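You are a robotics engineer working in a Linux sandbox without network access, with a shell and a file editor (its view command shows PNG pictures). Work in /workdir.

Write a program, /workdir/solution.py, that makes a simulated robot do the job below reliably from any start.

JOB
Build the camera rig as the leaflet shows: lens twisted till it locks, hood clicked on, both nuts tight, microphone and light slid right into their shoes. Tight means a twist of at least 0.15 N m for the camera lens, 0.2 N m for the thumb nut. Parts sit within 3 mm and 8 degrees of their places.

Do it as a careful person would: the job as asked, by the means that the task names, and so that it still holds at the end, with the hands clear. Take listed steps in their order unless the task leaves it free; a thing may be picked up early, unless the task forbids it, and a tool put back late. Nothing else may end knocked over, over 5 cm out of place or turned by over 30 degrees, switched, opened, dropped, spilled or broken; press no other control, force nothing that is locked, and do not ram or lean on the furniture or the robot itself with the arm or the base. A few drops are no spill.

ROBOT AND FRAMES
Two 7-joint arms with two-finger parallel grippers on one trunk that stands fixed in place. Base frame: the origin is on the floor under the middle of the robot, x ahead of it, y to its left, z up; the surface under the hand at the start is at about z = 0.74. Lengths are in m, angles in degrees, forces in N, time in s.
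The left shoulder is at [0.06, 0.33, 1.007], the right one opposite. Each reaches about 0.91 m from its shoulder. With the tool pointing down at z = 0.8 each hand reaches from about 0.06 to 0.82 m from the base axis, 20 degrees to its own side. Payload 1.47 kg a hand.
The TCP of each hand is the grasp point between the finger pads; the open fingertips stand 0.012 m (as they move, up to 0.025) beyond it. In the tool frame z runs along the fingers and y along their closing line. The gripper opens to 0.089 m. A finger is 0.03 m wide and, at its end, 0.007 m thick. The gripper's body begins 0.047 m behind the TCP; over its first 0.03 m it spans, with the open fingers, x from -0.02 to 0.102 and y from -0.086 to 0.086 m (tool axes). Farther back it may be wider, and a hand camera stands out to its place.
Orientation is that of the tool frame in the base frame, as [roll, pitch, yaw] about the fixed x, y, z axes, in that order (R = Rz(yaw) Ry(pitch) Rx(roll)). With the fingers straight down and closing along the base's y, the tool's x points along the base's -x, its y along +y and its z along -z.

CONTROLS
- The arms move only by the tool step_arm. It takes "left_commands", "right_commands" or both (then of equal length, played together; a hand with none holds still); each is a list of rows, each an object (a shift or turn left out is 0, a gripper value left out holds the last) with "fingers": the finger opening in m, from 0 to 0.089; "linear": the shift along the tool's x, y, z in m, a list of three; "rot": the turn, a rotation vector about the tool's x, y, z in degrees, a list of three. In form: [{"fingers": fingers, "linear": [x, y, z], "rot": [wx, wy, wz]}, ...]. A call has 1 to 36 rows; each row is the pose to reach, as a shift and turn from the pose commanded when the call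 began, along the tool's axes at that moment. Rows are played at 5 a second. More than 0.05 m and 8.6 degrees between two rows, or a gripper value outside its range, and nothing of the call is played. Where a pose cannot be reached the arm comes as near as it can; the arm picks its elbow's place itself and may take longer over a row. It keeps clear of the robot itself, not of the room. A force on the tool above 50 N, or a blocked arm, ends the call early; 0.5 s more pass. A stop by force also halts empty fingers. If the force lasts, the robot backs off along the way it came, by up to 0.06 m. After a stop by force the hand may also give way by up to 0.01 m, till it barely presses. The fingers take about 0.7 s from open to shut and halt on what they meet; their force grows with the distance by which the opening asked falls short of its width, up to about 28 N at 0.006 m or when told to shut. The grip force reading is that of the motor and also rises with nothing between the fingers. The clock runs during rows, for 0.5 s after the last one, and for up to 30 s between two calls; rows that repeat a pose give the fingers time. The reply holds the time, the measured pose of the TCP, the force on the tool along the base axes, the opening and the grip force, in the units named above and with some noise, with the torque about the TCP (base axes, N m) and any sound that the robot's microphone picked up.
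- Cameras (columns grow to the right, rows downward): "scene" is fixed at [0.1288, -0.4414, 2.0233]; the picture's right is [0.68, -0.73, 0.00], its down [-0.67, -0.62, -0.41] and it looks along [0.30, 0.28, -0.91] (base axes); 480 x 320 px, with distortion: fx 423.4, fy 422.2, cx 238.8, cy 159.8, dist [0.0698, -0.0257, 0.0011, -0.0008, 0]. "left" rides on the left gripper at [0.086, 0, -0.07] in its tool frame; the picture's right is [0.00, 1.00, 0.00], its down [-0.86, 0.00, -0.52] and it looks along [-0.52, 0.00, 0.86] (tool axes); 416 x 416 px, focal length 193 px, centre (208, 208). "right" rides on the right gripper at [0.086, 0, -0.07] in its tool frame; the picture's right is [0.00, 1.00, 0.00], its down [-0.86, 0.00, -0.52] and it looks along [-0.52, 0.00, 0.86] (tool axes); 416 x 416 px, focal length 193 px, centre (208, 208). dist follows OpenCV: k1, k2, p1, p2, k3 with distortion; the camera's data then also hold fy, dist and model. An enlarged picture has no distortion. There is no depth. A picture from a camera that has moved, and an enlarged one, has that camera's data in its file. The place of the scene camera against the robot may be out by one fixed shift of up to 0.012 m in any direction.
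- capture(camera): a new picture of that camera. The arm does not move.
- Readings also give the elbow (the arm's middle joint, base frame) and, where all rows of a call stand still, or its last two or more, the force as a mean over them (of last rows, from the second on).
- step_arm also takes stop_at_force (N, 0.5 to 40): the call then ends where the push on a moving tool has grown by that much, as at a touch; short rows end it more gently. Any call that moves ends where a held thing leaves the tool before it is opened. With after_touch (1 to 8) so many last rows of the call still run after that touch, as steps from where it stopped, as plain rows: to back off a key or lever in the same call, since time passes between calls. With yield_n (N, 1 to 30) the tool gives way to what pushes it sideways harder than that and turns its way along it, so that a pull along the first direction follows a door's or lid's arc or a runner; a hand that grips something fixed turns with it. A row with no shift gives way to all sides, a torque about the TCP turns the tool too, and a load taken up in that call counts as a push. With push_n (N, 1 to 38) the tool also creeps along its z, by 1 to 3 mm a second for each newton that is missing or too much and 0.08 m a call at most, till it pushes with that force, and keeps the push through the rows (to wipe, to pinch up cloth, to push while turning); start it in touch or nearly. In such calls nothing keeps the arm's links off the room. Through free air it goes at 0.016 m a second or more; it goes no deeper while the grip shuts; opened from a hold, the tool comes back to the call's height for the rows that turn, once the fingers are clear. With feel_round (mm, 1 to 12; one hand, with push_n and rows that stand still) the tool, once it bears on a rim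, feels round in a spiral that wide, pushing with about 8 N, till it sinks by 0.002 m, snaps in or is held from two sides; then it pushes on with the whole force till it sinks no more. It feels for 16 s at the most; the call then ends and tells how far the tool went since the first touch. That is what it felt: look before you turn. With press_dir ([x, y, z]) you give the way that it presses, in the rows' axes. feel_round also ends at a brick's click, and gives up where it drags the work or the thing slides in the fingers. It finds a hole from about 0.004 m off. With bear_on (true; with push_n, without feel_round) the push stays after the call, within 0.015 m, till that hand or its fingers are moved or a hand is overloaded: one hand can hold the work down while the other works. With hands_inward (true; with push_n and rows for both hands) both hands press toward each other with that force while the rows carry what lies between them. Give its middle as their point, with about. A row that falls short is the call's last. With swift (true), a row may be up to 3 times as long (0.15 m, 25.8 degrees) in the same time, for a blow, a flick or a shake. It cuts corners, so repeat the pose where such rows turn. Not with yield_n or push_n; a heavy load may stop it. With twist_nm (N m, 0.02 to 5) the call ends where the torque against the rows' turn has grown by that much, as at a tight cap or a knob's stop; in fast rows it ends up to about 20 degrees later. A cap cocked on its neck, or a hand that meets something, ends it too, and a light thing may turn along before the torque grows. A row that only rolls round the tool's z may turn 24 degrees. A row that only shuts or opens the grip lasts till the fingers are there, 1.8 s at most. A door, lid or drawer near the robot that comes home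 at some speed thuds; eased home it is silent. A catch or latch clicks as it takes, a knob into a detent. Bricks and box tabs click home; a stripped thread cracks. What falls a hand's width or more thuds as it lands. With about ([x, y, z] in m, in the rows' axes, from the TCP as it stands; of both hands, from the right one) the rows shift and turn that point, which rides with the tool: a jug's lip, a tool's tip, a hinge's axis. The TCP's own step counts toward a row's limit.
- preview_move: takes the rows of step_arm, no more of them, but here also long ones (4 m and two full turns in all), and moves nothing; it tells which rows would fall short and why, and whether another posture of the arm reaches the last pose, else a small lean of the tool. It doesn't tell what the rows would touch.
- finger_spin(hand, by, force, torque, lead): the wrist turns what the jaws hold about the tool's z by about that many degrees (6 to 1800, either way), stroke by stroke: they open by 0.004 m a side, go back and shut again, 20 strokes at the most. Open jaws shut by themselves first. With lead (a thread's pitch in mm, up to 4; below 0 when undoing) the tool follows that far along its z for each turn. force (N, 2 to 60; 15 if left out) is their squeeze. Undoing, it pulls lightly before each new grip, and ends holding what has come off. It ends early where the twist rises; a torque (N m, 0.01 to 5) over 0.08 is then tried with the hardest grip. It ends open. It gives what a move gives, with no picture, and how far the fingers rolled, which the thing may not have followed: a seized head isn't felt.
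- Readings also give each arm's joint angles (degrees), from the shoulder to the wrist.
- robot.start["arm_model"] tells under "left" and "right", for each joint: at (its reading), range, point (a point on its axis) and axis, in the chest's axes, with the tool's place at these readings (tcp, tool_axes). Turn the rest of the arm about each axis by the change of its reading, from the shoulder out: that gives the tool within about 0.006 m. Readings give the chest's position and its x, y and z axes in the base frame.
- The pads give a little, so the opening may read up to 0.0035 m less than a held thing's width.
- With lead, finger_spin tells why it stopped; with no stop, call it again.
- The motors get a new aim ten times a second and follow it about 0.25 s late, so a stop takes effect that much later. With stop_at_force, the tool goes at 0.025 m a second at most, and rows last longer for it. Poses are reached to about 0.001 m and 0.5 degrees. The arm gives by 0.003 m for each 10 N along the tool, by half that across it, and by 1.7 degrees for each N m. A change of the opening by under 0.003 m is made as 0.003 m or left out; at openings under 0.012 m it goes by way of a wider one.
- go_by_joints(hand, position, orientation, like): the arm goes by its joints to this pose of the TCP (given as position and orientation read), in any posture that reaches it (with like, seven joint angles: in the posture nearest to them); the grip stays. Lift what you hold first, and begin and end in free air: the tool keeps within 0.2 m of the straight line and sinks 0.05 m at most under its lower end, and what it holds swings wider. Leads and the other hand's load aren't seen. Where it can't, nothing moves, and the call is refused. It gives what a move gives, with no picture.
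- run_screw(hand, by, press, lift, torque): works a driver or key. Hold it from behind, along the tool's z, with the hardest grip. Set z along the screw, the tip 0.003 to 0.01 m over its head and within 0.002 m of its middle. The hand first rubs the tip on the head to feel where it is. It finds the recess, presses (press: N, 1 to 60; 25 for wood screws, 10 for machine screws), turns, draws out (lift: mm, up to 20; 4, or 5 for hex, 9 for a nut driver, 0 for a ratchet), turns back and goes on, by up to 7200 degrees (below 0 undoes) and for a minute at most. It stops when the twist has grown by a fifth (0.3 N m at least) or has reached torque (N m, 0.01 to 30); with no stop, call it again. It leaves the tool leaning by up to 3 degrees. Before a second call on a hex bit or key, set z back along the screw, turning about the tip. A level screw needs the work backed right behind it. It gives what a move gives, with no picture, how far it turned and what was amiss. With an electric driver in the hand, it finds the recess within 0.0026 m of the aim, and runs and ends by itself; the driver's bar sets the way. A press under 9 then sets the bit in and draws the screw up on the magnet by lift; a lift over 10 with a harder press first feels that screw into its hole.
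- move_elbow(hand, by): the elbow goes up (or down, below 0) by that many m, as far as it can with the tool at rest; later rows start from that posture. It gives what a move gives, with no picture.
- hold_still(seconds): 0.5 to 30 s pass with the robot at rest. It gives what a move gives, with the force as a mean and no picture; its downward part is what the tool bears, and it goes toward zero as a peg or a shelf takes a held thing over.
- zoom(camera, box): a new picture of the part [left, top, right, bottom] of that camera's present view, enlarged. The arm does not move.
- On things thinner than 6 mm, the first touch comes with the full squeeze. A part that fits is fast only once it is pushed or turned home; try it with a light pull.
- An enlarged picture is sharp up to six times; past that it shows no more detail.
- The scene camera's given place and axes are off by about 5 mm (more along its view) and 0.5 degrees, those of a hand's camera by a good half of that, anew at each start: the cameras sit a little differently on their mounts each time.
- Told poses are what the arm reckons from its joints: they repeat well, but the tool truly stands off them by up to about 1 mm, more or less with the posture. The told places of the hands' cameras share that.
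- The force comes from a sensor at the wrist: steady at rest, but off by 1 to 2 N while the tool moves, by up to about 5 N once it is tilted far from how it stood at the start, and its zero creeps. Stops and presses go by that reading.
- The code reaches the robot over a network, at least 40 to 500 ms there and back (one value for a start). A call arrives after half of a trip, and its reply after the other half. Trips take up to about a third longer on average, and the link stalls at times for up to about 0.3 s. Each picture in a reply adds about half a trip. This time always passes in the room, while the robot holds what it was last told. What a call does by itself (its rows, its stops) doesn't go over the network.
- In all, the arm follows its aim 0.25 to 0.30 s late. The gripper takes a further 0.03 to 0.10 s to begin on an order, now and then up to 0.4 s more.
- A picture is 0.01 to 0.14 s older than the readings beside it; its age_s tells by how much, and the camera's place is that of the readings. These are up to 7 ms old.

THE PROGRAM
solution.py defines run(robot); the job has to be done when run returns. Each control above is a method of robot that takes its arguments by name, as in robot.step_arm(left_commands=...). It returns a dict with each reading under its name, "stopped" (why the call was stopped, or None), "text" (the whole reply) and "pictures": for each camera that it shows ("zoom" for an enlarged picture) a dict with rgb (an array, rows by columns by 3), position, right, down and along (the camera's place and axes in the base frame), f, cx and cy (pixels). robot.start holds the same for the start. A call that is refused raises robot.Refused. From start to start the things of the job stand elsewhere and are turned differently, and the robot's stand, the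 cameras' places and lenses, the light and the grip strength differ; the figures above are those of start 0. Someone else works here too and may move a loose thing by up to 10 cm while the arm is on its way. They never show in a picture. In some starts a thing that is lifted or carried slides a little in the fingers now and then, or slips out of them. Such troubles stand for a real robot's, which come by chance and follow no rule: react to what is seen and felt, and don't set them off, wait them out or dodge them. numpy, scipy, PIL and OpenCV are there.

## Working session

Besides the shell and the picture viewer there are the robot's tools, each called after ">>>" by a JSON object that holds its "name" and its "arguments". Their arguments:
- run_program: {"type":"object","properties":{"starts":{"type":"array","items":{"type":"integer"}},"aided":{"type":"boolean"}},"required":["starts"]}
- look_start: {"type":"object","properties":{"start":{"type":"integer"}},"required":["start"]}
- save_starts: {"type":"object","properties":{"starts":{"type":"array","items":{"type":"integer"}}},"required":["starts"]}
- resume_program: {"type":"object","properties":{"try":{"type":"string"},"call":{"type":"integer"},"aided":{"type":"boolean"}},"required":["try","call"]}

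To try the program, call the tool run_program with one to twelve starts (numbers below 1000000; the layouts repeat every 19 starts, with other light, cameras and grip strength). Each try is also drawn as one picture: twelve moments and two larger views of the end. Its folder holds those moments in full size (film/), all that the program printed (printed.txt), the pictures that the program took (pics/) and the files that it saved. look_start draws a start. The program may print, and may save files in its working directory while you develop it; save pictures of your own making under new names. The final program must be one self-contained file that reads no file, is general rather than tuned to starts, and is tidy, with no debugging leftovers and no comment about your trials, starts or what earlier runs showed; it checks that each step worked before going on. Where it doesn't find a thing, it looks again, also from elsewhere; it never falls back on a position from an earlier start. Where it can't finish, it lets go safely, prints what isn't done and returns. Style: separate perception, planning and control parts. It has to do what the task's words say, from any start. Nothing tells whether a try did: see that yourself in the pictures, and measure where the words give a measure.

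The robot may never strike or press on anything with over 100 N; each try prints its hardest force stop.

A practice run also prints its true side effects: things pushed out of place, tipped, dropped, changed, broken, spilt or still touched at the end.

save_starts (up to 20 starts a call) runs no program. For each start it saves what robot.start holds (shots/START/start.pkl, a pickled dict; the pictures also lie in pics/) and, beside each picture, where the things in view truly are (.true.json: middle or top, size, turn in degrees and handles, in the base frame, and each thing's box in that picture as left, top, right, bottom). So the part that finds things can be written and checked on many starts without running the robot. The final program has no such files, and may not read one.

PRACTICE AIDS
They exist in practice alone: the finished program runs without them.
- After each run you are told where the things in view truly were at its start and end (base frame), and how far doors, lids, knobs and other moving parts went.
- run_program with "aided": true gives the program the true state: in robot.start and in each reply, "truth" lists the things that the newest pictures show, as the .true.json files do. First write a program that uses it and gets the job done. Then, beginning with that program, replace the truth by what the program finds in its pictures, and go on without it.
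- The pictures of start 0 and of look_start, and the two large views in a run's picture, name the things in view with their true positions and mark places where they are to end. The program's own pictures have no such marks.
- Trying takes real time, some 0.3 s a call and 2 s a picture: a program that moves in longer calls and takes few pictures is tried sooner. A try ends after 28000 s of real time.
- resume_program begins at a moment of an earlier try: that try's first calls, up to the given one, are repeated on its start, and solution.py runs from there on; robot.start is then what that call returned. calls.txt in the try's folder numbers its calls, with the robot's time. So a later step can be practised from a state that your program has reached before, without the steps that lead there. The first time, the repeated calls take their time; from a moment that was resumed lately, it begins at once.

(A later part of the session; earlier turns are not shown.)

```bash
cd /workdir && ls && wc -l src/*.py && cat src/00_head.py src/10_shape.py src/15_things.py
```

```text
build.py
dev
lib.py
mont.py
pics
runs
shots
solution.py
src
start0
  113 src/00_head.py
  151 src/10_shape.py
  295 src/15_things.py
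  147 src/30_vision.py
   65 src/32_fit.py
  169 src/34_find.py
   92 src/36_eyes.py
   94 src/40_kin.py
  418 src/45_plan.py
  119 src/60_arms.py
  219 src/70_handle.py
  187 src/80_job.py
 2069 total
"""Builds the camera rig of the leaflet, step by step, with two arms and their hand cameras.

Parts of this file: geometry, models of the things, perception, planning, control, the job.
Lengths are in metres, angles in degrees, poses are 4 x 4 matrices.
"""
import contextlib
import functools
import itertools

import cv2
import numpy as np
from scipy import ndimage
from scipy.spatial import ConvexHull, cKDTree
from scipy.spatial.transform import Rotation

MM = 0.001
TABLE_Z = 0.74
EX, EY, EZ = np.eye(3)


class Trouble(Exception):
    """A step did not work as planned."""


class Refusal(Trouble):
    """The robot refused a call; nothing moved."""


# ======================================================================================
# Geometry
# ======================================================================================

def unit(v):
    v = np.asarray(v, float)
    return v / np.maximum(np.linalg.norm(v, axis=-1, keepdims=True), 1e-12)


def pose(rotation=None, position=None):
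    t = np.eye(4)
    if rotation is not None:
        t[:3, :3] = rotation
    if position is not None:
        t[:3, 3] = position
    return t


def shift(x=0.0, y=0.0, z=0.0):
    return pose(position=(x, y, z))


def turn(axis, degrees):
    return pose(cv2.Rodrigues(unit(axis) * np.radians(degrees))[0])


def turn_about(point, axis, degrees):
    return shift(*point) @ turn(axis, degrees) @ shift(*-np.asarray(point))


def inverse(t):
    return pose(t[:3, :3].T, -t[:3, :3].T @ t[:3, 3])


def apply(t, points):
    return np.asarray(points) @ t[:3, :3].T + t[:3, 3]


def rotation_vector(t):
    return Rotation.from_matrix(t[:3, :3]).as_rotvec(degrees=True)


def small_motion(v):
    """The pose for a shift v[:3] and a rotation vector v[3:] in radians."""
    return pose(cv2.Rodrigues(np.array(v[3:6], float))[0], v[:3])


def difference(a, b):
    """Distance and angle between two poses."""
    return np.linalg.norm(a[:3, 3] - b[:3, 3]), np.linalg.norm(rotation_vector(inverse(a) @ b))


def blend(a, b, s):
    step = Rotation.from_rotvec(s * rotation_vector(inverse(a) @ b), degrees=True).as_matrix()
    return pose(a[:3, :3] @ step, (1 - s) * a[:3, 3] + s * b[:3, 3])


def flat_pose(x, y, yaw, z=TABLE_Z):
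    return shift(x, y, z) @ turn(EZ, yaw)


def yaw_of(t):
    return np.degrees(np.arctan2(t[1, 0], t[0, 0]))


def wrap(angle, period=360.0):
    return (angle + period / 2) % period - period / 2


def frame(y_axis, z_axis, position=(0, 0, 0)):
    z = unit(z_axis)
    x = unit(np.cross(y_axis, z))
    return pose(np.column_stack([x, np.cross(z, x), z]), position)


def raised(t, height):
    return shift(z=height) @ t


def moved(t, vector):
    return shift(*vector) @ t


def angle_between(a, b):
    return np.degrees(np.arccos(np.clip(unit(a) @ unit(b), -1, 1)))

# ======================================================================================
# Models of the things
# ======================================================================================

class Shape:
    """A thing as convex solids (which hide and collide) and edges (which are seen); built in mm."""

    SPACING = 1.5

    def __init__(self):
        self.solids, self.paints, self.colour = [], [], "dark"
        self.edges = np.zeros((0, 10))
        self.flanks = np.zeros((0, 8))

    def paint(self, colour):
        """Sets the colour of the solids that are added from here on."""
        self.colour = colour
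        return self

    def solid(self, corners, at=np.eye(4)):
        self.solids.append(apply(at, np.asarray(corners, float) * MM))
        self.paints.append(self.colour)
        return self

    def _edge(self, points, tangents, outward, rounding, at):
        ones = np.ones((len(points), 1))
        rows = np.hstack([apply(at, points * MM), ones * tangents @ at[:3, :3].T,
                          ones * outward @ at[:3, :3].T, ones * rounding * MM])
        self.edges = np.vstack([self.edges, rows])

    def line(self, a, b, outward=(0, 0, 0), rounding=0.0, at=np.eye(4)):
        a, b = np.array(a, float), np.array(b, float)
        length = np.linalg.norm(b - a)
        n = max(1, int(round(length / (self.SPACING * (1 + length / 150)))) - 1)
        s = (np.arange(n)[:, None] + 1) / (n + 1)
        self._edge(a + s * (b - a), unit(b - a), unit(outward), rounding, at)
        return self

    def circle(self, radius, z, at=np.eye(4)):
        a = np.linspace(0, 2 * np.pi, max(20, int(2 * np.pi * radius / self.SPACING)), endpoint=False)
        c, s = np.cos(a), np.sin(a)
        self._edge(np.column_stack([radius * c, radius * s, z + 0 * a]), np.column_stack([-s, c, 0 * a]),
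                   np.zeros(3), 0.0, at)
        return self

    def box(self, xs, ys, zs, rounding=0.0, seen=True, at=np.eye(4)):
        low, high = np.sort([xs, ys, zs], 1).T
        middle, half = (low + high) / 2, (high - low) / 2 - rounding
        signs = np.array(list(itertools.product((-1, 1), repeat=3)))
        self.solid([middle + s * (half + rounding * e) for s in signs for e in np.eye(3)], at)
        for s, e in itertools.product(signs, np.eye(3)):
            if seen and s @ e < 0:
                self.line(middle + s * half, middle + (s + 2 * e) * half, s + e, rounding, at)
        return self

    def prism(self, polygon, z0, z1, at=np.eye(4)):
        self.solid([(*p, z) for p in polygon for z in (z0, z1)], at)
        for a, b in zip(polygon, polygon[1:] + polygon[:1]):
            self.line((*a, z0), (*b, z0), at=at).line((*a, z1), (*b, z1), at=at).line((*a, z0), (*a, z1), at=at)
        return self

    def turned(self, profile, bore=0.0, at=np.eye(4)):
        """A convex body of revolution about z from (radius, z) pairs, with a bore if it is a ring."""
        a = np.linspace(0, 2 * np.pi, 25)
        rays = np.column_stack([np.cos(a), np.sin(a)])
        if bore:
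            section = profile + [(bore + 0.3, profile[0][1]), (bore + 0.3, profile[-1][1])]
            for k in range(0, 24, 2):
                self.solid([(*(r * e), z) for r, z in section for e in rays[k:k + 3]], at)
        else:
            self.solid([(*(r * e), z) for r, z in profile for e in rays[1:]], at)
        for (r0, z0), (r1, z1) in zip(profile, profile[1:]):
            n = max(1, int(round((z1 - z0) / self.SPACING)))
            rows = [[*apply(at, (0, 0, (z0 + s * (z1 - z0)) * MM)), *at[:3, 2], (r0 + s * (r1 - r0)) * MM,
                     (r0 - r1) / (z1 - z0)] for s in (np.arange(n) + 0.5) / n]
            self.flanks = np.vstack([self.flanks, rows])
        return self

    def cylinder(self, radius, z0, z1, bore=0.0, at=np.eye(4)):
        self.turned([(radius, z0), (radius, z1)], bore, at)
        for r, z in itertools.product([radius, bore] if bore else [radius], (z0, z1)):
            self.circle(r, z, at)
        return self

    def planes(self):
        """The faces of all solids as rows (normal, offset), and where each solid's rows begin."""
        faces = [np.unique(ConvexHull(s).equations.round(6), axis=0) for s in self.solids]
        return np.vstack(faces), np.cumsum([0] + [len(f) for f in faces[:-1]])

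    def cloud(self):
        """Points all over the solids' faces."""
        points, spacing = [], 4 * MM
        for solid in self.solids:
            for a, b, c in solid[ConvexHull(solid).simplices]:
                n = int(max(np.linalg.norm(b - a), np.linalg.norm(c - a)) / spacing) + 1
                u, v = np.nonzero(np.add.outer(np.arange(n + 1), np.arange(n + 1)) <= n)
                points.append(a + np.outer(u / n, b - a) + np.outer(v / n, c - a))
        points = np.vstack(points)
        points = points[np.argsort(-np.linalg.norm(points - points.mean(0), axis=1))]
        return points[np.unique(np.round(points / spacing), axis=0, return_index=True)[1]]

    def crossings(self, points, eyes, grown=0.0):
        """For each point and solid, how far along the line to the eye it leaves the solid; 0 if it misses."""
        planes, first = self.planes
        height = (points @ planes[:, :3].T + planes[:, 3] - grown).astype(np.float32)
        climb = ((eyes - points) @ planes[:, :3].T).astype(np.float32)
        meet = -height / np.where(np.abs(climb) < 1e-9, 1e-9, climb)
        enter = np.maximum.reduceat(np.where(climb <= -1e-9, meet, 0), first, axis=1)
        leave = np.minimum.reduceat(np.where(climb > -1e-9, meet, 1), first, axis=1)
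        return np.where(np.maximum(enter, 0) < np.minimum(leave, 1), leave, 0)

    def hides(self, points, eye, grown):
        """Which points lie behind the solids, grown by that much, as seen from the eye."""
        corners = np.vstack(self.solids)
        ray = np.where(eye == points, 1e-9, eye - points)
        ends = np.stack([corners.min(0) - abs(grown) - points, corners.max(0) + abs(grown) - points]) / ray
        hidden = np.maximum(ends.min(0).max(1), 0) < np.minimum(ends.max(0).min(1), 1)
        if hidden.any():
            hidden[hidden] = self.crossings(points[hidden], eye, grown).any(1)
        return hidden

    def contours(self, eye):
        """All points that may make an edge from the eye, the directions across them, and which do."""
        p, outward, rounding = self.edges[:, :3], self.edges[:, 6:9], self.edges[:, 9:]
        across = np.cross(self.edges[:, 3:6], unit(p - eye))
        oblique = np.linalg.norm(across, axis=1) > 0.25
        across = unit(across)
        side = np.sum(across * outward, 1, keepdims=True)
        on_contour = np.abs(side) > 0.72
        points, normals = [p + rounding * np.where(on_contour, across * np.sign(side), outward)], [across]
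        valid = [oblique & (on_contour | (rounding < 0.7 * MM))[:, 0]]
        centre, axis, radius, slope = np.split(self.flanks, [3, 6, 7], axis=1)
        height = np.sum((eye - centre) * axis, 1, keepdims=True)
        radial = eye - centre - height * axis
        c = (radius - slope * height) / np.maximum(np.linalg.norm(radial, axis=1, keepdims=True), 1e-9)
        for way in (-1, 1):
            e = c * unit(radial) + way * np.sqrt(np.maximum(1 - c * c, 0)) * np.cross(axis, unit(radial))
            points.append(centre + radius * e)
            normals.append(unit(e + slope * axis))
            valid.append(np.abs(c[:, 0]) < 0.9)
        return np.vstack(points), np.vstack(normals), np.concatenate(valid)

    def outline(self, eye):
        """The edge points that show from the eye, each with the direction across its edge."""
        points, normals, keep = self.contours(eye)
        keep[keep] = ~self.hides(points[keep], eye, -0.25 * MM)
        return points[keep], normals[keep]



ALONG_X = pose(np.column_stack([EY, EZ, EX]))
ALONG_Y = pose(np.column_stack([EX, EZ, -EY]))
SIDES = (-1, 1)


def base_shape():
    s = Shape().paint("slate").box((-130, 130), (-52.5, 52.5), (1, 13), 2.6).paint("red")
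    section = [(0, 13), (4, 13), (4, 21.75), (1.4, 21.75), (0, 18.55)]
    for y, half_x, half_y, arm in ((-17.5, 56.5, 22.5, 12), (32.5, 34.5, 11.5, 8)):
        for i, j in itertools.product(SIDES, SIDES):
            s.prism([(i * (half_x + u), z) for u, z in section], -y - j * (half_y - arm), -y - j * (half_y + 4), ALONG_Y)
            s.prism([(y + j * (half_y + u), z) for u, z in section], i * (half_x - arm), i * (half_x + 4), ALONG_X)
    for i in SIDES:
        at = shift(i * 0.108, -0.0175)
        s.paint("metal").turned([(3.8, 13), (3.8, 105.2), (3, 106.8)], at=at).circle(3.8, 13, at).circle(3, 106.8, at)
    return s


def camera_shape():
    s = Shape().paint("metal").box((-56, 56), (-33, 33), (0, 44), 4)
    s.paint("dark").box((-56, 56), (-22.5, 10.5), (4, 44.1), seen=False)
    for y in (-22.5, 10.5):
        s.line((-52, y, 44.1), (52, y, 44.1))
    s.box((-9, 9), (-6, 6), (44, 44.4))
    for x, radius, height in ((-42, 4.6, 35), (-25, 7.5, 34.5), (36, 8.5, 34.5)):
        s.cylinder(radius, 33, height, at=shift(x * MM, 0, 0.022) @ turn(EX, -90))
    return s.paint("metal").cylinder(27, 44, 50, 20.3)


def lens_shape():
    s = Shape().paint("metal").cylinder(20, 0, 4.8)
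    s.paint("dark").cylinder(27, 4.8, 40.8).turned([(27.4, 18), (27.4, 34)]).cylinder(24.4, 40.8, 46.5)
    return s.circle(23.2, 47.3).paint("glass").cylinder(17.9, 47.2, 47.4)


def hood_shape():
    return Shape().cylinder(28.95, 0, 21.8, 24.85)


def battery_shape():
    return Shape().paint("blue").box((-33.9, 33.9), (-10.9, 10.9), (0, 50), 2.7)


def grip_shape():
    s = Shape().paint("wood").turned([(14.1, 0), (16.1, 18.5), (16.85, 37), (16.1, 55.5), (14.1, 73.8)])
    return s.circle(14.1, 0).circle(14.1, 73.8).circle(4.25, 0).circle(4.25, 73.8)


def bar_shape():
    s = Shape().paint("slate").box((-125, 125), (-25, 25), (0, 8.9), 0.65).paint("metal")
    for i in SIDES:
        s.circle(4.45, 0, shift(i * 0.108)).circle(4.45, 8.9, shift(i * 0.108))
        at = shift(i * 0.048)
        s.box((-14.6, 14.6), (20.4, 24.3), (8.9, 15.7), at=at)
        for k in SIDES:
            s.prism([(k * 14.6, -1), (k * 14.6, 20.4), (k * 6.8, 20.4), (k * 6.8, 3.2), (k * 8.8, -1)], 12.6, 15.7, at)
            s.box((k * 10.6, k * 14.6), (-1, 20.4), (8.9, 12.6), seen=False, at=at)
            s.line((k * 14.6, -1, 8.9), (k * 14.6, 20.4, 8.9), at=at)
    return s


def nut_shape():
    return Shape().paint("red").cylinder(13.45, 0, 13.8).circle(4.15, 0).circle(4.15, 13.8)


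def foot_shape(y):
    outline = [(-10, y - 10), (10, y - 10), (10, y + 8.5), (8.5, y + 10), (-8.5, y + 10), (-10, y + 8.5)]
    return Shape().prism(outline, 0, 3).box((-6, 6), (y - 7.3, y + 7.3), (3, 13.4))


def microphone_shape():
    at = shift(z=0.0233) @ turn(EX, -90)
    s = foot_shape(3.3).cylinder(9.9, 7.35, 39.1, at=at).paint("red").cylinder(10, 12.1, 15.4, at=at)
    foam = [(6.55, -38.9), (9.75, -38), (12.1, -35.7), (12.95, -32.5), (12.95, 5.3), (12.5, 6.7), (11.6, 7.35)]
    return s.paint("foam").turned(foam, at=at)


def light_shape():
    s = foot_shape(-0.3).box((-34.9, 34.9), (-4.3, 11.6), (13.2, 59.8), 1.7)
    s.paint("panel").box((-30.3, 30.3), (-4.5, -4.3), (17, 58)).paint("dark")
    s.box((-34.9, 34.9), (-11.9, -4.3), (13.2, 17))
    for i in SIDES:
        s.box((i * 31.8, i * 34.9), (-11.9, -4.3), (17, 51.6)).box((i * 28.2, i * 31.8), (-11.9, -8.9), (17, 49.6))
    return s


def filter_shape():
    plate = [(-28, 0), (28, 0), (30.9, 2.9), (30.9, 43.6), (-30.9, 43.6), (-30.9, 2.9)]
    return Shape().paint("amber").prism(plate, -1.6, 1.6, ALONG_Y).box((-11.6, 11.6), (-1.6, 1.6), (43.6, 59.4))


def filter_in_block_shape():
    return filter_shape().paint("wood").box((-42, 42), (-18, 18), (-4, 14), seen=False)


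def finger_tip(gap):
    """How far the fingertips stand beyond the TCP at an opening."""
    return np.sqrt(0.055 ** 2 - (gap / 2 - 0.008935) ** 2) - 0.030039


def gripper_boxes(gap):
    """The +y half of the gripper as boxes in the tool frame: x, y and z spans and a margin, in mm."""
    g, t = gap / 2 / MM, finger_tip(gap) / MM
    return [((-16, 16), (g, g + 6.5), (t - 42, t - 3), 1), ((-13, 13), (g, g + 6.5), (t - 3, t), 1),
            ((-8, 8), (g + 6, g + 13), (t - 45, t - 9), 1.5), ((-14, 14), (g, g + 20), (t - 60, t - 42), 3),
            ((-8, 8), (g, g + 32), (t - 72, t - 52), 4), ((-8, 8), (min(g, 14), g + 44), (t - 104, t - 64), 5),
            ((-24, 24), (0, 51), (-80, -47), 5), ((-38, 38), (0, 51), (-150, -80), 6),
            ((-57, -33), (0, 16), (-122, -84), 6), ((70, 106), (0, 14), (-105, -66), 6),
            ((30, 90), (0, 14), (-135, -95), 6), ((-42, 42), (0, 42), (-290, -150), 8)]


@functools.cache
def gripper_shape(gap):
    s = Shape()
    for (xs, ys, zs, _), side in itertools.product(gripper_boxes(gap)[:7], SIDES):
        s.box(xs, side * np.array(ys), zs, seen=False)
    return s


class Pinch:
    """A pair of opposite faces to take a thing by; in mm.

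    The fingertips pass the middle by one of the depths. The cost marks pinches that hold less well. The
    tool may come from the angles round the pinch's axis, and lean across it.
    """

    def __init__(self, middle, axis, width, depths, cost=0.0, angles=range(-165, 181, 15), leans=(0,)):
        self.middle, self.axis, self.width = np.array(middle) * MM, axis, width * MM
        self.depths, self.cost, self.angles, self.leans = np.array(depths) * MM, cost, angles, leans


class Kind:
    """A kind of part: its shape, its pinches, its symmetry about z, and the ways it can rest.

    The first rest is the one it is laid out in: raised by its holder, if it has one, which may hide some of it.
    """

    def __init__(self, shape, pinches, fold=1, tipped=(), holder=0.0, with_holder=None):
        self.shape, self.pinches, self.fold = shape, pinches, fold
        self.holder, self.with_holder = holder, with_holder
        self.round = fold > 2
        self.cloud = shape.cloud
        corners = np.vstack(shape.solids)
        self.middle = (corners.min(0) + corners.max(0)) / 2
        self.radius = np.linalg.norm(corners - self.middle, axis=1).max()
        self.twins = [turn(EZ, 360 * k / fold) for k in range(fold)]
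        self.rests = [shift(z=holder)]
        for axis, degrees in tipped:
            rest = turn(axis, degrees) @ shift(*-self.middle)
            self.rests.append(raised(rest, -apply(rest, corners)[:, 2].min()))

    def shape_at(self, resting):
        return self.with_holder if self.with_holder and resting[2, 2] > 0.9 else self.shape


def make_kinds():
    return {
        "base": Kind(base_shape(), [Pinch((0, 30.5, 17), EX, 77, (3.4,))]),
        "battery": Kind(battery_shape(), [Pinch((0, 0, 34), EY, 22, (8,)), Pinch((0, 0, 34), EX, 68, (8,), 0.5),
                                          Pinch((0, 0, 25), EX, 68, (2, 7), 1), Pinch((0, 0, 25), EZ, 50, (7,), 1)],
                        2, [(EX, 90), (EY, 90)]),
        "camera": Kind(camera_shape(), [Pinch((5.5, 0, 26), EY, 66, (12,)), Pinch((-45, 19, 22), EZ, 44, (11,)),
                                        Pinch((45, 19, 22), EZ, 44, (11,)), Pinch((-45, -19, 22), EZ, 44, (11,), 1),
                                        Pinch((45, -19, 22), EZ, 44, (11,), 1)],
                       1, [(EX, 90), (EX, -90), (EX, 180), (EY, 90), (EY, -90)]),
        "lens": Kind(lens_shape(), [Pinch((0, 0, 27), EY, 54, (12, 7))], 12, [(EX, 90), (EX, 180)]),
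        "hood": Kind(hood_shape(), [Pinch((0, 0, 14), EY, 58, (9, 6, 2.5))], 12, [(EX, 90)]),
        "grip": Kind(grip_shape(), [Pinch((0, 0, 42), EY, 32, (11, 8))], 12, [(EX, 90)]),
        "bar": Kind(bar_shape(), [Pinch((0, 0, 4.5), EY, 50, (2.5,), 2)]
                    + [Pinch((x, 0, 4.5), EY, 50, (7.5, 5), abs(x) / 40, range(-30, 31, 15), (0, -8, 8, -15, 15))
                       for x in (0, -24, 24, -48, 48)],
                    1, [(EX, 0), (EX, 180)], 0.014),
        "nut": Kind(nut_shape(), [Pinch((0, 0, 8), EY, 27, (4.5,))], 12, [(EX, 90)]),
        "microphone": Kind(microphone_shape(), [Pinch((0, -6, 23.3), EX, 26, (9, 4))], 1, [(EY, 95), (EY, -95)]),
        "light": Kind(light_shape(), [Pinch((0, 0, 30), EX, 70, (13, 4, -6)), Pinch((0, 3.6, 46), EY, 16, (8,), 1)],
                      1, [(EX, 90), (EX, -90), (EY, 90), (EY, -90), (EX, 180)]),
        "filter": Kind(filter_shape(), [Pinch((0, 0, 53), EY, 3.2, (6.5,)), Pinch((0, 0, 53), EX, 23.2, (6.5,), 1.5),
                                        Pinch((0, 0, 18), EX, 62, (0.5, 10), 3)], 2, [(EX, 90)], 0.004, filter_in_block_shape()),
    }


class Thing:
    """One part and what is known of it.

    Its seat is its place on its host, the part that takes it. Its carrier is the hand that holds it, the
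    host it is fitted to, or None on the table; local is its pose on that carrier.
    """

    def __init__(self, name, kind, host=None, seat=None):
        self.name, self.kind, self.host, self.seat = name, kind, host, seat
        self.carrier, self.local, self.width = None, np.eye(4), None
        self.found, self.last_seen = False, None

    @property
    def pose(self):
        return self.local if self.carrier is None else self.carrier.pose @ self.local

    @property
    def fitted(self):
        return isinstance(self.carrier, Thing)

    @property
    def shape(self):
        return self.kind.shape if self.carrier else self.kind.shape_at(self.local)

    @property
    def known(self):
        return self.carrier.known if self.fitted else self.found

    def lose(self):
        self.last_seen = self.middle()
        self.local, self.carrier, self.found = self.pose, None, False

    def take(self, hand, where):
        self.put(where, hand)
        self.width = hand.gap

    def put(self, where, carrier=None):
        self.carrier, self.found = carrier, True
        self.local = where if carrier is None else inverse(carrier.pose) @ where

    def depth(self):
        return self.carrier.depth() + 1 if self.fitted else 0

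    def middle(self):
        return apply(self.pose, self.kind.middle)

    def cloud(self):
        return apply(self.pose, self.shape.cloud)

    def surroundings(self):
        return self.middle() + 1.15 * (self.cloud() - self.middle()) + 0.012 * unit(self.cloud() - self.middle())

    def goal(self):
        return self.host.pose @ self.seat


class Hand:
    """One arm's last readings. aim is the pose it was last told, mount the told place of its camera in the
    tool frame, and flaw how the camera truly sits against that."""

    def __init__(self, name):
        self.name, self.side = name, 1 if name == "left" else -1
        self.pose = self.aim = self.joints = self.gap = self.mount = self.other = None
        self.flaw = np.eye(4)


class World:
    """All that is known: hands, parts, points on other things (clutter) and points of bare table.

    On the base, x runs along it and -y is the lens side.
    """

    def __init__(self):
        self.hands = left, right = Hand("left"), Hand("right")
        left.other, right.other = right, left
        self.clutter, self.bare = np.zeros((0, 3)), np.zeros((0, 2))
        kinds, self.things = make_kinds(), {}
        for name, host, seat in [
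                ("base", None, None),
                ("battery", "base", shift(0, 0.0325, 0.013)),
                ("camera", "base", shift(0, 0.0045, 0.046) @ turn(EX, 90)),
                ("lens", "camera", shift(z=0.0452)),
                ("hood", "lens", shift(z=0.041)),
                ("left grip", "base", shift(-0.108, -0.0175, 0.013)),
                ("right grip", "base", shift(0.108, -0.0175, 0.013)),
                ("bar", "base", shift(0, -0.0175, 0.087)),
                ("left nut", "base", shift(-0.108, -0.0175, 0.096)),
                ("right nut", "base", shift(0.108, -0.0175, 0.096)),
                ("microphone", "bar", shift(-0.048, 0.0071, 0.009)),
                ("light", "bar", shift(0.048, 0.0107, 0.009)),
                ("filter", "light", shift(0, -0.0065, 0.017))]:
            self.things[name] = Thing(name, kinds[name.split()[-1]], self.things.get(host), seat)
        self.base = self.things["base"]

    def known(self):
        return [thing for thing in self.things.values() if thing.known]

    def lost(self):
        return [thing for thing in self.things.values() if not thing.known and not thing.fitted]

    def loose(self):
        return [thing for thing in self.known() if thing.carrier is None]

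    def load(self, hand):
        return next((thing for thing in self.things.values() if thing.carrier is hand), None)

    def pair_up(self):
        """Of two loose parts alike, the one farther left is to go left."""
        for kind in ("grip", "nut"):
            left, right = self.things["left " + kind], self.things["right " + kind]
            if left in self.loose() and right in self.loose() and left.middle()[1] < right.middle()[1]:
                left.local, right.local = right.local, left.local
```

```bash
cd /workdir && cat src/45_plan.py
```

```text
# ======================================================================================
# Planning: clearances, grasps and ways
# ======================================================================================

GATE_Z = 1.0
WIDEST = 0.088
DOWN = pose(np.diag([-1.0, 1.0, -1.0]))


@functools.cache
def gripper_arrays(gap):
    spans = np.array([box[:3] for box in gripper_boxes(gap)]) * MM
    return spans.mean(2), np.ptp(spans, axis=2) / 2, np.array([box[3] for box in gripper_boxes(gap)]) * MM


def clearance(tool, gap, points, table=True):
    """How far the gripper keeps from the points and the table beyond its margins, up to 0.02."""
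    middle, half, margin = gripper_arrays(round(gap, 3))
    p = (points - tool[:3, 3]) @ tool[:3, :3]
    p[:, 1] = np.abs(p[:, 1])
    p = p[(np.abs(p[:, 0] - 0.025) < 0.11) & (p[:, 1] < 0.12) & (np.abs(p[:, 2] + 0.135) < 0.185)]
    least = 0.02
    if len(p):
        least = (np.linalg.norm(np.maximum(np.abs(p[:, None] - middle) - half, 0), axis=2) - margin).min()
    if table:
        up = tool[2, :3] * (1, -np.sign(tool[2, 1]), 1)
        least = min(least, (tool[2, 3] + middle @ up - half @ np.abs(up) - 1.5 * margin - TABLE_Z).min())
    return min(least, 0.02)


def gripper_cloud(tool, gap):
    """Points along the edges and over the faces of a gripper, with its margins."""
    middle, half, margin = gripper_arrays(round(gap, 3))
    points = []
    for m, h in zip(middle, half + margin[:, None]):
        grid = np.stack(np.meshgrid(*[np.linspace(-1, 1, int(a / 0.007) + 2) for a in h]), -1).reshape(-1, 3)
        points.append(m + h * grid[np.abs(grid).max(1) == 1])
    points = np.vstack(points)
    return apply(tool, np.vstack([points, points * (1, -1, 1)]))


def in_between(poses, stride=0.02):
    """The poses with more between them."""
    result = [poses[0]]
    for a, b in zip(poses, poses[1:]):
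        n = int(max(np.array(difference(a, b)) / (stride, 20))) + 1
        result += [blend(a, b, (k + 1) / n) for k in range(n)]
    return result


class Grasp:
    """A way to hold a thing: the tool's pose in the thing's frame, the width between the pads, a cost."""

    def __init__(self, tool, width, cost=0.0):
        self.tool, self.width, self.cost = tool, width, cost

    def opening(self, room):
        return min(self.width + room, WIDEST)


@functools.cache
def grasps_of(kind, pinches=None):
    """The grasps that the pinches allow without the gripper touching the thing elsewhere."""
    found = []
    for pinch in pinches or kind.pinches:
        first = -EY if pinch.axis[2] else -EZ
        for angle, flip, lean, (rank, depth) in itertools.product(
                [a for a in pinch.angles if a >= 0 or not kind.round], SIDES, pinch.leans, enumerate(pinch.depths)):
            tool = (frame(flip * pinch.axis, turn(pinch.axis, angle)[:3, :3] @ first, pinch.middle)
                    @ turn(EX, lean) @ shift(z=depth - finger_tip(pinch.width)))
            if clearance(tool, min(pinch.width + 0.008, WIDEST), kind.cloud, False) > 0:
                found.append(Grasp(tool, pinch.width, pinch.cost + 0.5 * rank + abs(lean) / 8))
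    return found


class Reach:
    """A checked way for a hand: poses from a gate in free air inward, and the posture at the gate."""

    def __init__(self, hand, poses, joints, gap):
        self.hand, self.poses, self.joints, self.gap = hand, poses, joints, gap
        self.grasp, self.twin = None, np.eye(4)


class Site:
    """Where a thing is to go. way lists its poses there, from outside in, as moves in its seat's frame."""

    def __init__(self, seat, way, upright=False):
        self.seat, self.way, self.upright = seat, way, upright

    def tools(self, grasp, twin):
        return [self.seat @ move @ twin @ grasp.tool for move in self.way]


def table_site(where):
    up = inverse(where)[:3, 2]
    return Site(where, [shift(*up * height) for height in (0.04, 0.015, 0)])


class Planner:
    """Finds grasps, ways and viewpoints that the arms can reach and that keep clear of all that is known."""

    PICK_ROOMS, RELEASE_ROOM = (0.018, 0.01), 0.009
    MEETING = np.array([0.42, 0.0, 1.03])

    def __init__(self, world, start):
        self.world = world
        self.kin = {hand: Kinematics(start, hand.name) for hand in world.hands}
        self.homes = {}
        for hand in world.hands:
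            home = shift(0.33, 0.42 * hand.side, 1.1) @ turn(EZ, 180) @ DOWN
            self.homes[hand] = Reach(hand, [home], self.kin[hand].best(home)[0], WIDEST)

    def obstacles(self, without=None):
        standing = [t for t in self.world.known() if t is not without and not isinstance(t.carrier, Hand)]
        return np.vstack([self.world.clutter] + [t.cloud() for t in standing])

    def links(self, hand, joints):
        """Points along the middle of an arm, from the shoulder to the wrist."""
        tool, places = self.kin[hand].forward(joints)
        places = np.vstack([places, apply(tool, (0, 0, -0.22))])
        return np.vstack([np.linspace(a, b, 6) for a, b in zip(places, places[1:])])

    def apart(self, hand, joints, gap, other_joints, other_gap):
        """Whether the two arms keep clear of each other in these postures."""
        tools = self.kin[hand].forward(joints)[0], self.kin[hand.other].forward(other_joints)[0]
        links = self.links(hand, joints), self.links(hand.other, other_joints)
        if cKDTree(links[0]).query(links[1])[0].min() < 0.15:
            return False
        if np.linalg.norm(tools[0][:3, 3] - tools[1][:3, 3]) > 0.5:
            return True
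        clouds = gripper_cloud(tools[0], gap), gripper_cloud(tools[1], other_gap)
        return (clearance(tools[0], gap, clouds[1], False) > 0
                and min(cKDTree(links[k]).query(clouds[1 - k][::4])[0].min() for k in (0, 1)) > 0.075)

    def ease(self, hand, tool):
        return self.kin[hand].best(tool)[1]

    def postures(self, hand, poses, last=None):
        """Postures along poses that end in the easiest one; None where the arm can't follow."""
        chain = [self.kin[hand].best(poses[-1], last, 3)[0]]
        for tool in in_between(poses, 0.05)[-2::-1]:
            if chain[0] is None:
                break
            joints = self.kin[hand].best(tool, chain[0], 40)[0]
            chain.insert(0, joints if joints is not None and np.abs(joints - chain[0]).max() < 45 else None)
        return None if chain[0] is None else chain

    def gate(self, hand, tool):
        """A pose in free air over a pose, drawn toward the shoulder where that is far."""
        inward = unit((self.kin[hand].shoulder - tool[:3, 3]) * (1, 1, 0))
        gates = [moved(tool, pull * inward + max(GATE_Z - tool[2, 3], 0) * EZ) for pull in np.arange(0, 0.2, 0.04)]
        return min(enumerate(gates), key=lambda g: self.ease(hand, g[1]) + 0.7 * g[0])[1]

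    def reach(self, hand, poses, gap, points):
        """Checks a way inward from the gate over its first pose."""
        poses = [self.gate(hand, poses[0])] + list(poses)
        if any(clearance(tool, gap, points) < 0 for tool in in_between(poses)):
            return None
        chain = self.postures(hand, poses)
        return chain and Reach(hand, poses, chain[0], gap)

    def swing_is_free(self, hand, start, end):
        """Whether an arm, with its load, can go between two postures by its joints."""
        points, load = self.obstacles(), self.world.load(hand)
        tree = cKDTree(points)
        for joints in np.linspace(start, end, int(np.abs(end - start).max() / 10) + 3)[1:-1]:
            tool = self.kin[hand].forward(joints)[0]
            if (clearance(tool, hand.gap, points) < 0.012 or tree.query(self.links(hand, joints))[0].min() < 0.09
                    or not self.apart(hand, joints, hand.gap, hand.other.joints, hand.other.gap)
                    or load and tree.query(apply(tool @ load.local, load.kind.cloud[::7]))[0].min() < 0.025):
                return False
        return True

    def routes(self, reach):
        """Free ways by the joints to a reach's gate, the shortest first, each as a list of (pose, posture)."""
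        hand, kin = reach.hand, self.kin[reach.hand]
        home, end = self.homes[hand], (reach.poses[0], reach.joints)
        halfway = kin.forward((hand.joints + reach.joints) / 2)[0]
        stops = [None, moved(halfway, (0.45 - halfway[0, 3], 0, 1.1 - halfway[2, 3])), home.poses[0],
                 moved(home.poses[0], (0.1, -0.2 * hand.side, 0.05))]
        for stop in stops:
            route = [end] if stop is None else [(stop, kin.best(stop, (hand.joints + reach.joints) / 2, 3)[0]), end]
            postures = [hand.joints] + [joints for _, joints in route]
            if postures[1] is not None and all(self.swing_is_free(hand, a, b) for a, b in zip(postures, postures[1:])):
                yield route

    # ---- taking and placing

    def rate(self, hand, tools, gap, points):
        """The cost of standing at some poses: awkward postures, little room, a tilted tool."""
        if max(tool[2, 2] for tool in tools) > -0.05:
            return np.inf
        room = 0.02
        for tool in tools:
            room = min(room, clearance(tool, gap, points))
            if room < 0:
                return np.inf
        return max(self.ease(hand, tool) for tool in tools) + max(1 - room / 0.006, 0) + 1.5 * (1 + tools[-1][2, 2])

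    def pick_costs(self, thing, where, hand, grasp, points):
        """The ways to take a thing with a grasp, as (cost, tool pose, opening), the best first."""
        options = []
        for twin in thing.kind.twins:
            tool = where @ twin @ grasp.tool
            for rank, room in enumerate(self.PICK_ROOMS):
                cost = self.rate(hand, [tool], grasp.opening(room), points) + rank
                if cost < np.inf:
                    options.append((cost + grasp.cost, tool, grasp.opening(room)))
                    break
        return sorted(options, key=lambda o: o[0])

    def pick_reach(self, hand, grasp, options, points):
        for _, tool, gap in options[:4]:
            reach = self.reach(hand, [tool @ shift(z=-0.085), tool], gap, points)
            if reach and self.reach(hand, [raised(tool, 0.09), tool], grasp.opening(0.003), points):
                reach.grasp = grasp
                return reach
        return None

    def still_fits(self, reach, tool):
        """Whether a planned pick can be shifted to the pose that a closer look calls for."""
        distance, angle = difference(reach.poses[-1], tool)
        return (distance < 0.02 and angle < 20 and self.ease(reach.hand, tool) < np.inf
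                and min(clearance(tool @ shift(z=-back), reach.gap, self.obstacles()) for back in (0, 0.02)) > -0.002)

    def place_costs(self, thing, site, hand, grasp, points):
        """The ways to bring a thing to a site with a grasp, as (cost, twin), the best first."""
        options = []
        for twin in thing.kind.twins:
            tools = site.tools(grasp, twin)
            if not site.upright or tools[-1][2, 2] < -0.99:
                options.append((self.rate(hand, tools[:0:-1], grasp.opening(self.RELEASE_ROOM), points), twin))
        return sorted((o for o in options if o[0] < np.inf), key=lambda o: o[0])

    def place_reach(self, site, hand, grasp, options, points):
        gap = grasp.opening(self.RELEASE_ROOM)
        for _, twin in options[:4]:
            tools = site.tools(grasp, twin)
            reach = self.reach(hand, tools, gap, points)
            if reach and self.reach(hand, [tools[-1] @ shift(z=-0.06), tools[-1]], gap, points):
                reach.grasp, reach.twin = grasp, twin
                return reach
        return None

    def holds(self, thing, where=None):
        """The hands and grasps that a thing is or can be held with, as (cost, hand, grasp, pick options)."""
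        if where is None and isinstance(thing.carrier, Hand):
            return [(0.0, thing.carrier, Grasp(inverse(thing.local), thing.carrier.gap), None)]
        where = thing.pose if where is None else where
        points = np.vstack([self.obstacles(thing), apply(where, thing.kind.shape_at(where).cloud)])
        points = points[np.linalg.norm(points - where[:3, 3], axis=1) < 0.35]
        rated = [(hand, grasp, self.pick_costs(thing, where, hand, grasp, points))
                 for hand in self.world.hands for grasp in grasps_of(thing.kind)]
        return sorted(((o[0][0], hand, grasp, o) for hand, grasp, o in rated if o), key=lambda h: h[0])

    def direct(self, thing, holds, site):
        """A pick (None if it is held) and a placing by one hand."""
        points = self.obstacles(thing)
        near = points[np.linalg.norm(points - site.seat[:3, 3], axis=1) < 0.4]
        rated = [(cost, hand, grasp, picks, self.place_costs(thing, site, hand, grasp, near))
                 for cost, hand, grasp, picks in holds]
        for _, hand, grasp, picks, places in sorted((r for r in rated if r[4]), key=lambda r: r[0] + r[4][0][0])[:25]:
            pick = picks and self.pick_reach(hand, grasp, picks, points)
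            place = (pick or not picks) and self.place_reach(site, hand, grasp, places, points)
            if place:
                return pick, None, place
        return None

    def meeting(self, giver, given, taker, taken):
        """Reaches for two hands to a place in the air where one takes a thing from the other."""
        ways = {giver: given.tool[:3, 2], taker: taken.tool[:3, 2]}
        left, right = (ways[hand] for hand in self.world.hands)
        centre = (given.tool[:3, 3] + taken.tool[:3, 3]) / 2
        options = []
        for lean, swing, out in itertools.product((0, 25, 50, -25), (0, 25, -25), (0, 0.06)):
            where = (shift(*self.MEETING + out * EX) @ turn(EZ, swing) @ turn(EY, -lean) @ frame(EY, -EZ)
                     @ inverse(frame(right - left, left + right, centre)))
            options.append((self.ease(giver, where @ given.tool) + self.ease(taker, where @ taken.tool), where))
        for _, where in sorted(options, key=lambda o: o[0])[:3]:
            tools = where @ given.tool, where @ taken.tool
            give = self.postures(giver, [tools[0] @ shift(z=-0.12), tools[0]])
            take = self.postures(taker, [tools[1] @ shift(z=-0.12), tools[1]])
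            if give and take and self.apart(giver, give[-1], given.opening(0.012), take[-1], taken.opening(0.014)):
                reaches = (Reach(giver, [tools[0]], give[-1], given.opening(0.012)),
                           Reach(taker, [tools[1] @ shift(z=-0.12), tools[1]], take[0], taken.opening(0.014)))
                reaches[0].grasp, reaches[1].grasp = given, taken
                return reaches
        return None

    def relayed(self, thing, holds, site):
        """A pick, a meeting of the hands and a placing by the second hand."""
        points = self.obstacles(thing)
        near = points[np.linalg.norm(points - site.seat[:3, 3], axis=1) < 0.4]
        places = [(hand, grasp, self.place_costs(thing, site, hand, grasp, near))
                  for hand in self.world.hands for grasp in grasps_of(thing.kind)]
        pairs = [(first[0] + second[2][0][0] + second[1].cost, first, second) for first in holds[:30] for second in places
                 if second[2] and second[0] is not first[1]
                 and 70 < angle_between(first[2].tool[:3, 2], second[1].tool[:3, 2]) < 150]
        for _, (_, giver, given, picks), (taker, taken, options) in sorted(pairs, key=lambda p: p[0])[:300]:
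            clouds = [gripper_cloud(given.tool @ shift(z=-back), given.opening(0.012)) for back in (0, 0.02)]
            if min(clearance(taken.tool @ shift(z=-back), taken.opening(0.014), np.vstack(clouds), False)
                   for back in (0, 0.02)) < 0.002:
                continue
            meeting = self.meeting(giver, given, taker, taken)
            pick = meeting and picks and self.pick_reach(giver, given, picks, points)
            place = meeting and (pick or not picks) and self.place_reach(site, taker, taken, options, points)
            if place:
                return pick, meeting, place
        return None

    def transfer(self, thing, site, where=None):
        """How to bring a thing to a site: a pick, a meeting and a placing; the first two may be None."""
        holds = self.holds(thing, where)
        return self.direct(thing, holds, site) or self.relayed(thing, holds, site)

    def front_zone(self):
        """Points in front of the base where the lens and the hood need room."""
        grid = np.mgrid[-0.045:0.046:0.01, -0.135:-0.05:0.01].reshape(2, -1).T
        return apply(self.world.base.pose, np.column_stack([grid, 0 * grid[:, 0]]))

    def spots(self, thing):
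        """Free places on the table to stand a thing, the handiest first."""
        base, bare = self.world.base, self.world.bare
        taken = cKDTree(np.vstack([self.obstacles(thing), self.front_zone()])[:, :2])
        radius = np.linalg.norm((thing.kind.cloud - thing.kind.middle)[:, :2], axis=1).max()
        places = bare[::11]
        places = places[places[:, 0] < base.pose[0, 3] + 0.05]
        room = np.minimum(taken.query(places)[0] - radius, 0.05)
        rim = radius * np.array([(np.cos(a), np.sin(a)) for a in np.linspace(0, 2 * np.pi, 8, endpoint=False)])
        good = (room > 0.012) & (cKDTree(bare).query(places[:, None] + rim)[0].max(1) < 0.003)
        costs = np.linalg.norm(places - (0.45, base.pose[1, 3] / 2), axis=1) - 6 * room
        chosen = []
        for place in places[good][np.argsort(costs[good])]:
            if all(np.linalg.norm(place - c) > 0.05 for c in chosen):
                chosen.append(place)
        return chosen[:8]

    def stopover(self, thing, onward=None):
        """A site on the table for a thing and the plan to get it there; from there it can go onward."""
        holds = self.holds(thing)
        rests = [rest for rest in thing.kind.rests if abs(rest[2, 3] - thing.kind.holder) > 1e-6 or not thing.kind.holder]
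        yaws = [0] if thing.kind.round else [-90, 90, 0, 180]
        for way, spot in itertools.product((self.direct, self.relayed), self.spots(thing)):
            for rest, yaw in itertools.product(rests[:2], yaws):
                site = table_site(flat_pose(*spot, yaw) @ shift(*-apply(rest, thing.kind.middle)[:2]) @ rest)
                plan = way(thing, holds, site)
                if plan and (not onward or self.transfer(thing, onward, site.seat)):
                    return site, plan
        return None

    # ---- looking and steadying

    def stations(self, hand, near=None):
        """Viewpoints over a hand's half of the table, or round a point."""
        if near is None:
            rows = ((0.42, 22), (0.57, 22), (0.72, 26))
            places = [(x, y, tilt) for k, y in enumerate((0.17, -0.02) if hand.side > 0 else (-0.40, -0.21))
                      for x, tilt in rows[::1 - 2 * k]]
        else:
            places = [(min(near[0] + dx, 0.74), near[1] + dy, 26) for dx, dy in
                      ((-0.13, 0.11), (0.05, 0.11), (-0.04, 0), (0.05, -0.11), (-0.13, -0.11))
                      if self.world.load(hand.other) or (near[1] + dy > -0.05) == (hand.side > 0)]
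        for x, y, tilt in places:
            tool = turn(EY, -tilt) @ turn(EZ, 180) @ DOWN
            tool = moved(tool, (max(x, 0.36), y, 1.1) - apply(tool, hand.mount[:3, 3]))
            joints = self.kin[hand].best(tool, hand.joints, 0.3)[0]
            if joints is not None:
                yield Reach(hand, [tool], joints, WIDEST)

    def calibration_tour(self, hand):
        """Viewpoints over the base with the hand turned and tilted in different ways."""
        point = apply(self.world.base.pose, (0, 0, 0.02))
        outward = unit((point - self.kin[hand].shoulder) * (1, 1, 0))
        heading = np.degrees(np.arctan2(outward[1], outward[0]))
        for yaw, tilt in ((180, 42), (100, 25), (20, 15), (-20, 0), (-100, 25)):
            for more in (0, 10, 20):
                tool = turn(np.cross(outward, EZ), tilt + more) @ turn(EZ, heading + yaw * hand.side) @ DOWN
                camera = tool @ hand.mount
                distance = (GATE_Z - 0.005 + camera[2, 3] - point[2]) / -camera[2, 2]
                tool = moved(tool, point - apply(camera @ turn(EX, 10), (0, 0, distance)))
                tool = raised(tool, GATE_Z - tool[2, 3])
                joints = self.kin[hand].best(tool, hand.joints, 0.3)[0]
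                if joints is not None and tool[0, 3] < point[0] + 0.1:
                    yield Reach(hand, [tool], joints, WIDEST)
                    break

    def lookout(self, hand, point, ways, distance):
        """A viewpoint from which a hand's camera sees a point, looking along one of the ways."""
        points, options = self.obstacles(), []
        for (rank, way), roll in itertools.product(enumerate(ways), range(0, 360, 30)):
            camera = frame(np.cross(way, (0.3, 1, 0.1)), way, point - distance * unit(way)) @ turn(EZ, roll)
            tool = camera @ turn(EX, -12) @ inverse(hand.mount)
            if tool[2, 2] < -0.3:
                options.append((self.ease(hand, tool) + 0.3 * rank, tool))
        for cost, tool in sorted(options, key=lambda o: o[0])[:20]:
            reach = cost < 8 and clearance(tool, WIDEST, points) > 0.019 and self.reach(hand, [tool], WIDEST, points)
            if reach and all(self.apart(hand, joints, WIDEST, hand.other.joints, hand.other.gap)
                             for joints in self.postures(hand, reach.poses)):
                return reach
        return None

    def steadying(self, hand, thing, pinches, busy):
        """A grasp that holds a fitted thing still and keeps clear of the other hand at its busy poses."""
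        points, other = self.obstacles(), hand.other
        points = np.vstack([points] + [gripper_cloud(tool, other.gap + self.RELEASE_ROOM) for tool in busy])
        options = [(self.rate(hand, [thing.pose @ g.tool], g.opening(0.012), points) + g.cost, g)
                   for g in grasps_of(thing.kind, pinches)]
        working = self.postures(other, [other.pose] + busy, other.joints) or [other.joints]
        for cost, grasp in sorted(options, key=lambda o: o[0])[:20]:
            tool, gap = thing.pose @ grasp.tool, grasp.opening(0.012)
            reach = cost < np.inf and self.reach(hand, [tool @ shift(z=-0.085), tool], gap, points)
            if reach and all(self.apart(hand, joints, gap, busy_joints, other.gap)
                             for joints in self.postures(hand, reach.poses)[::-2] for busy_joints in (other.joints, working[-1])):
                reach.grasp = grasp
                return reach
        return None
```

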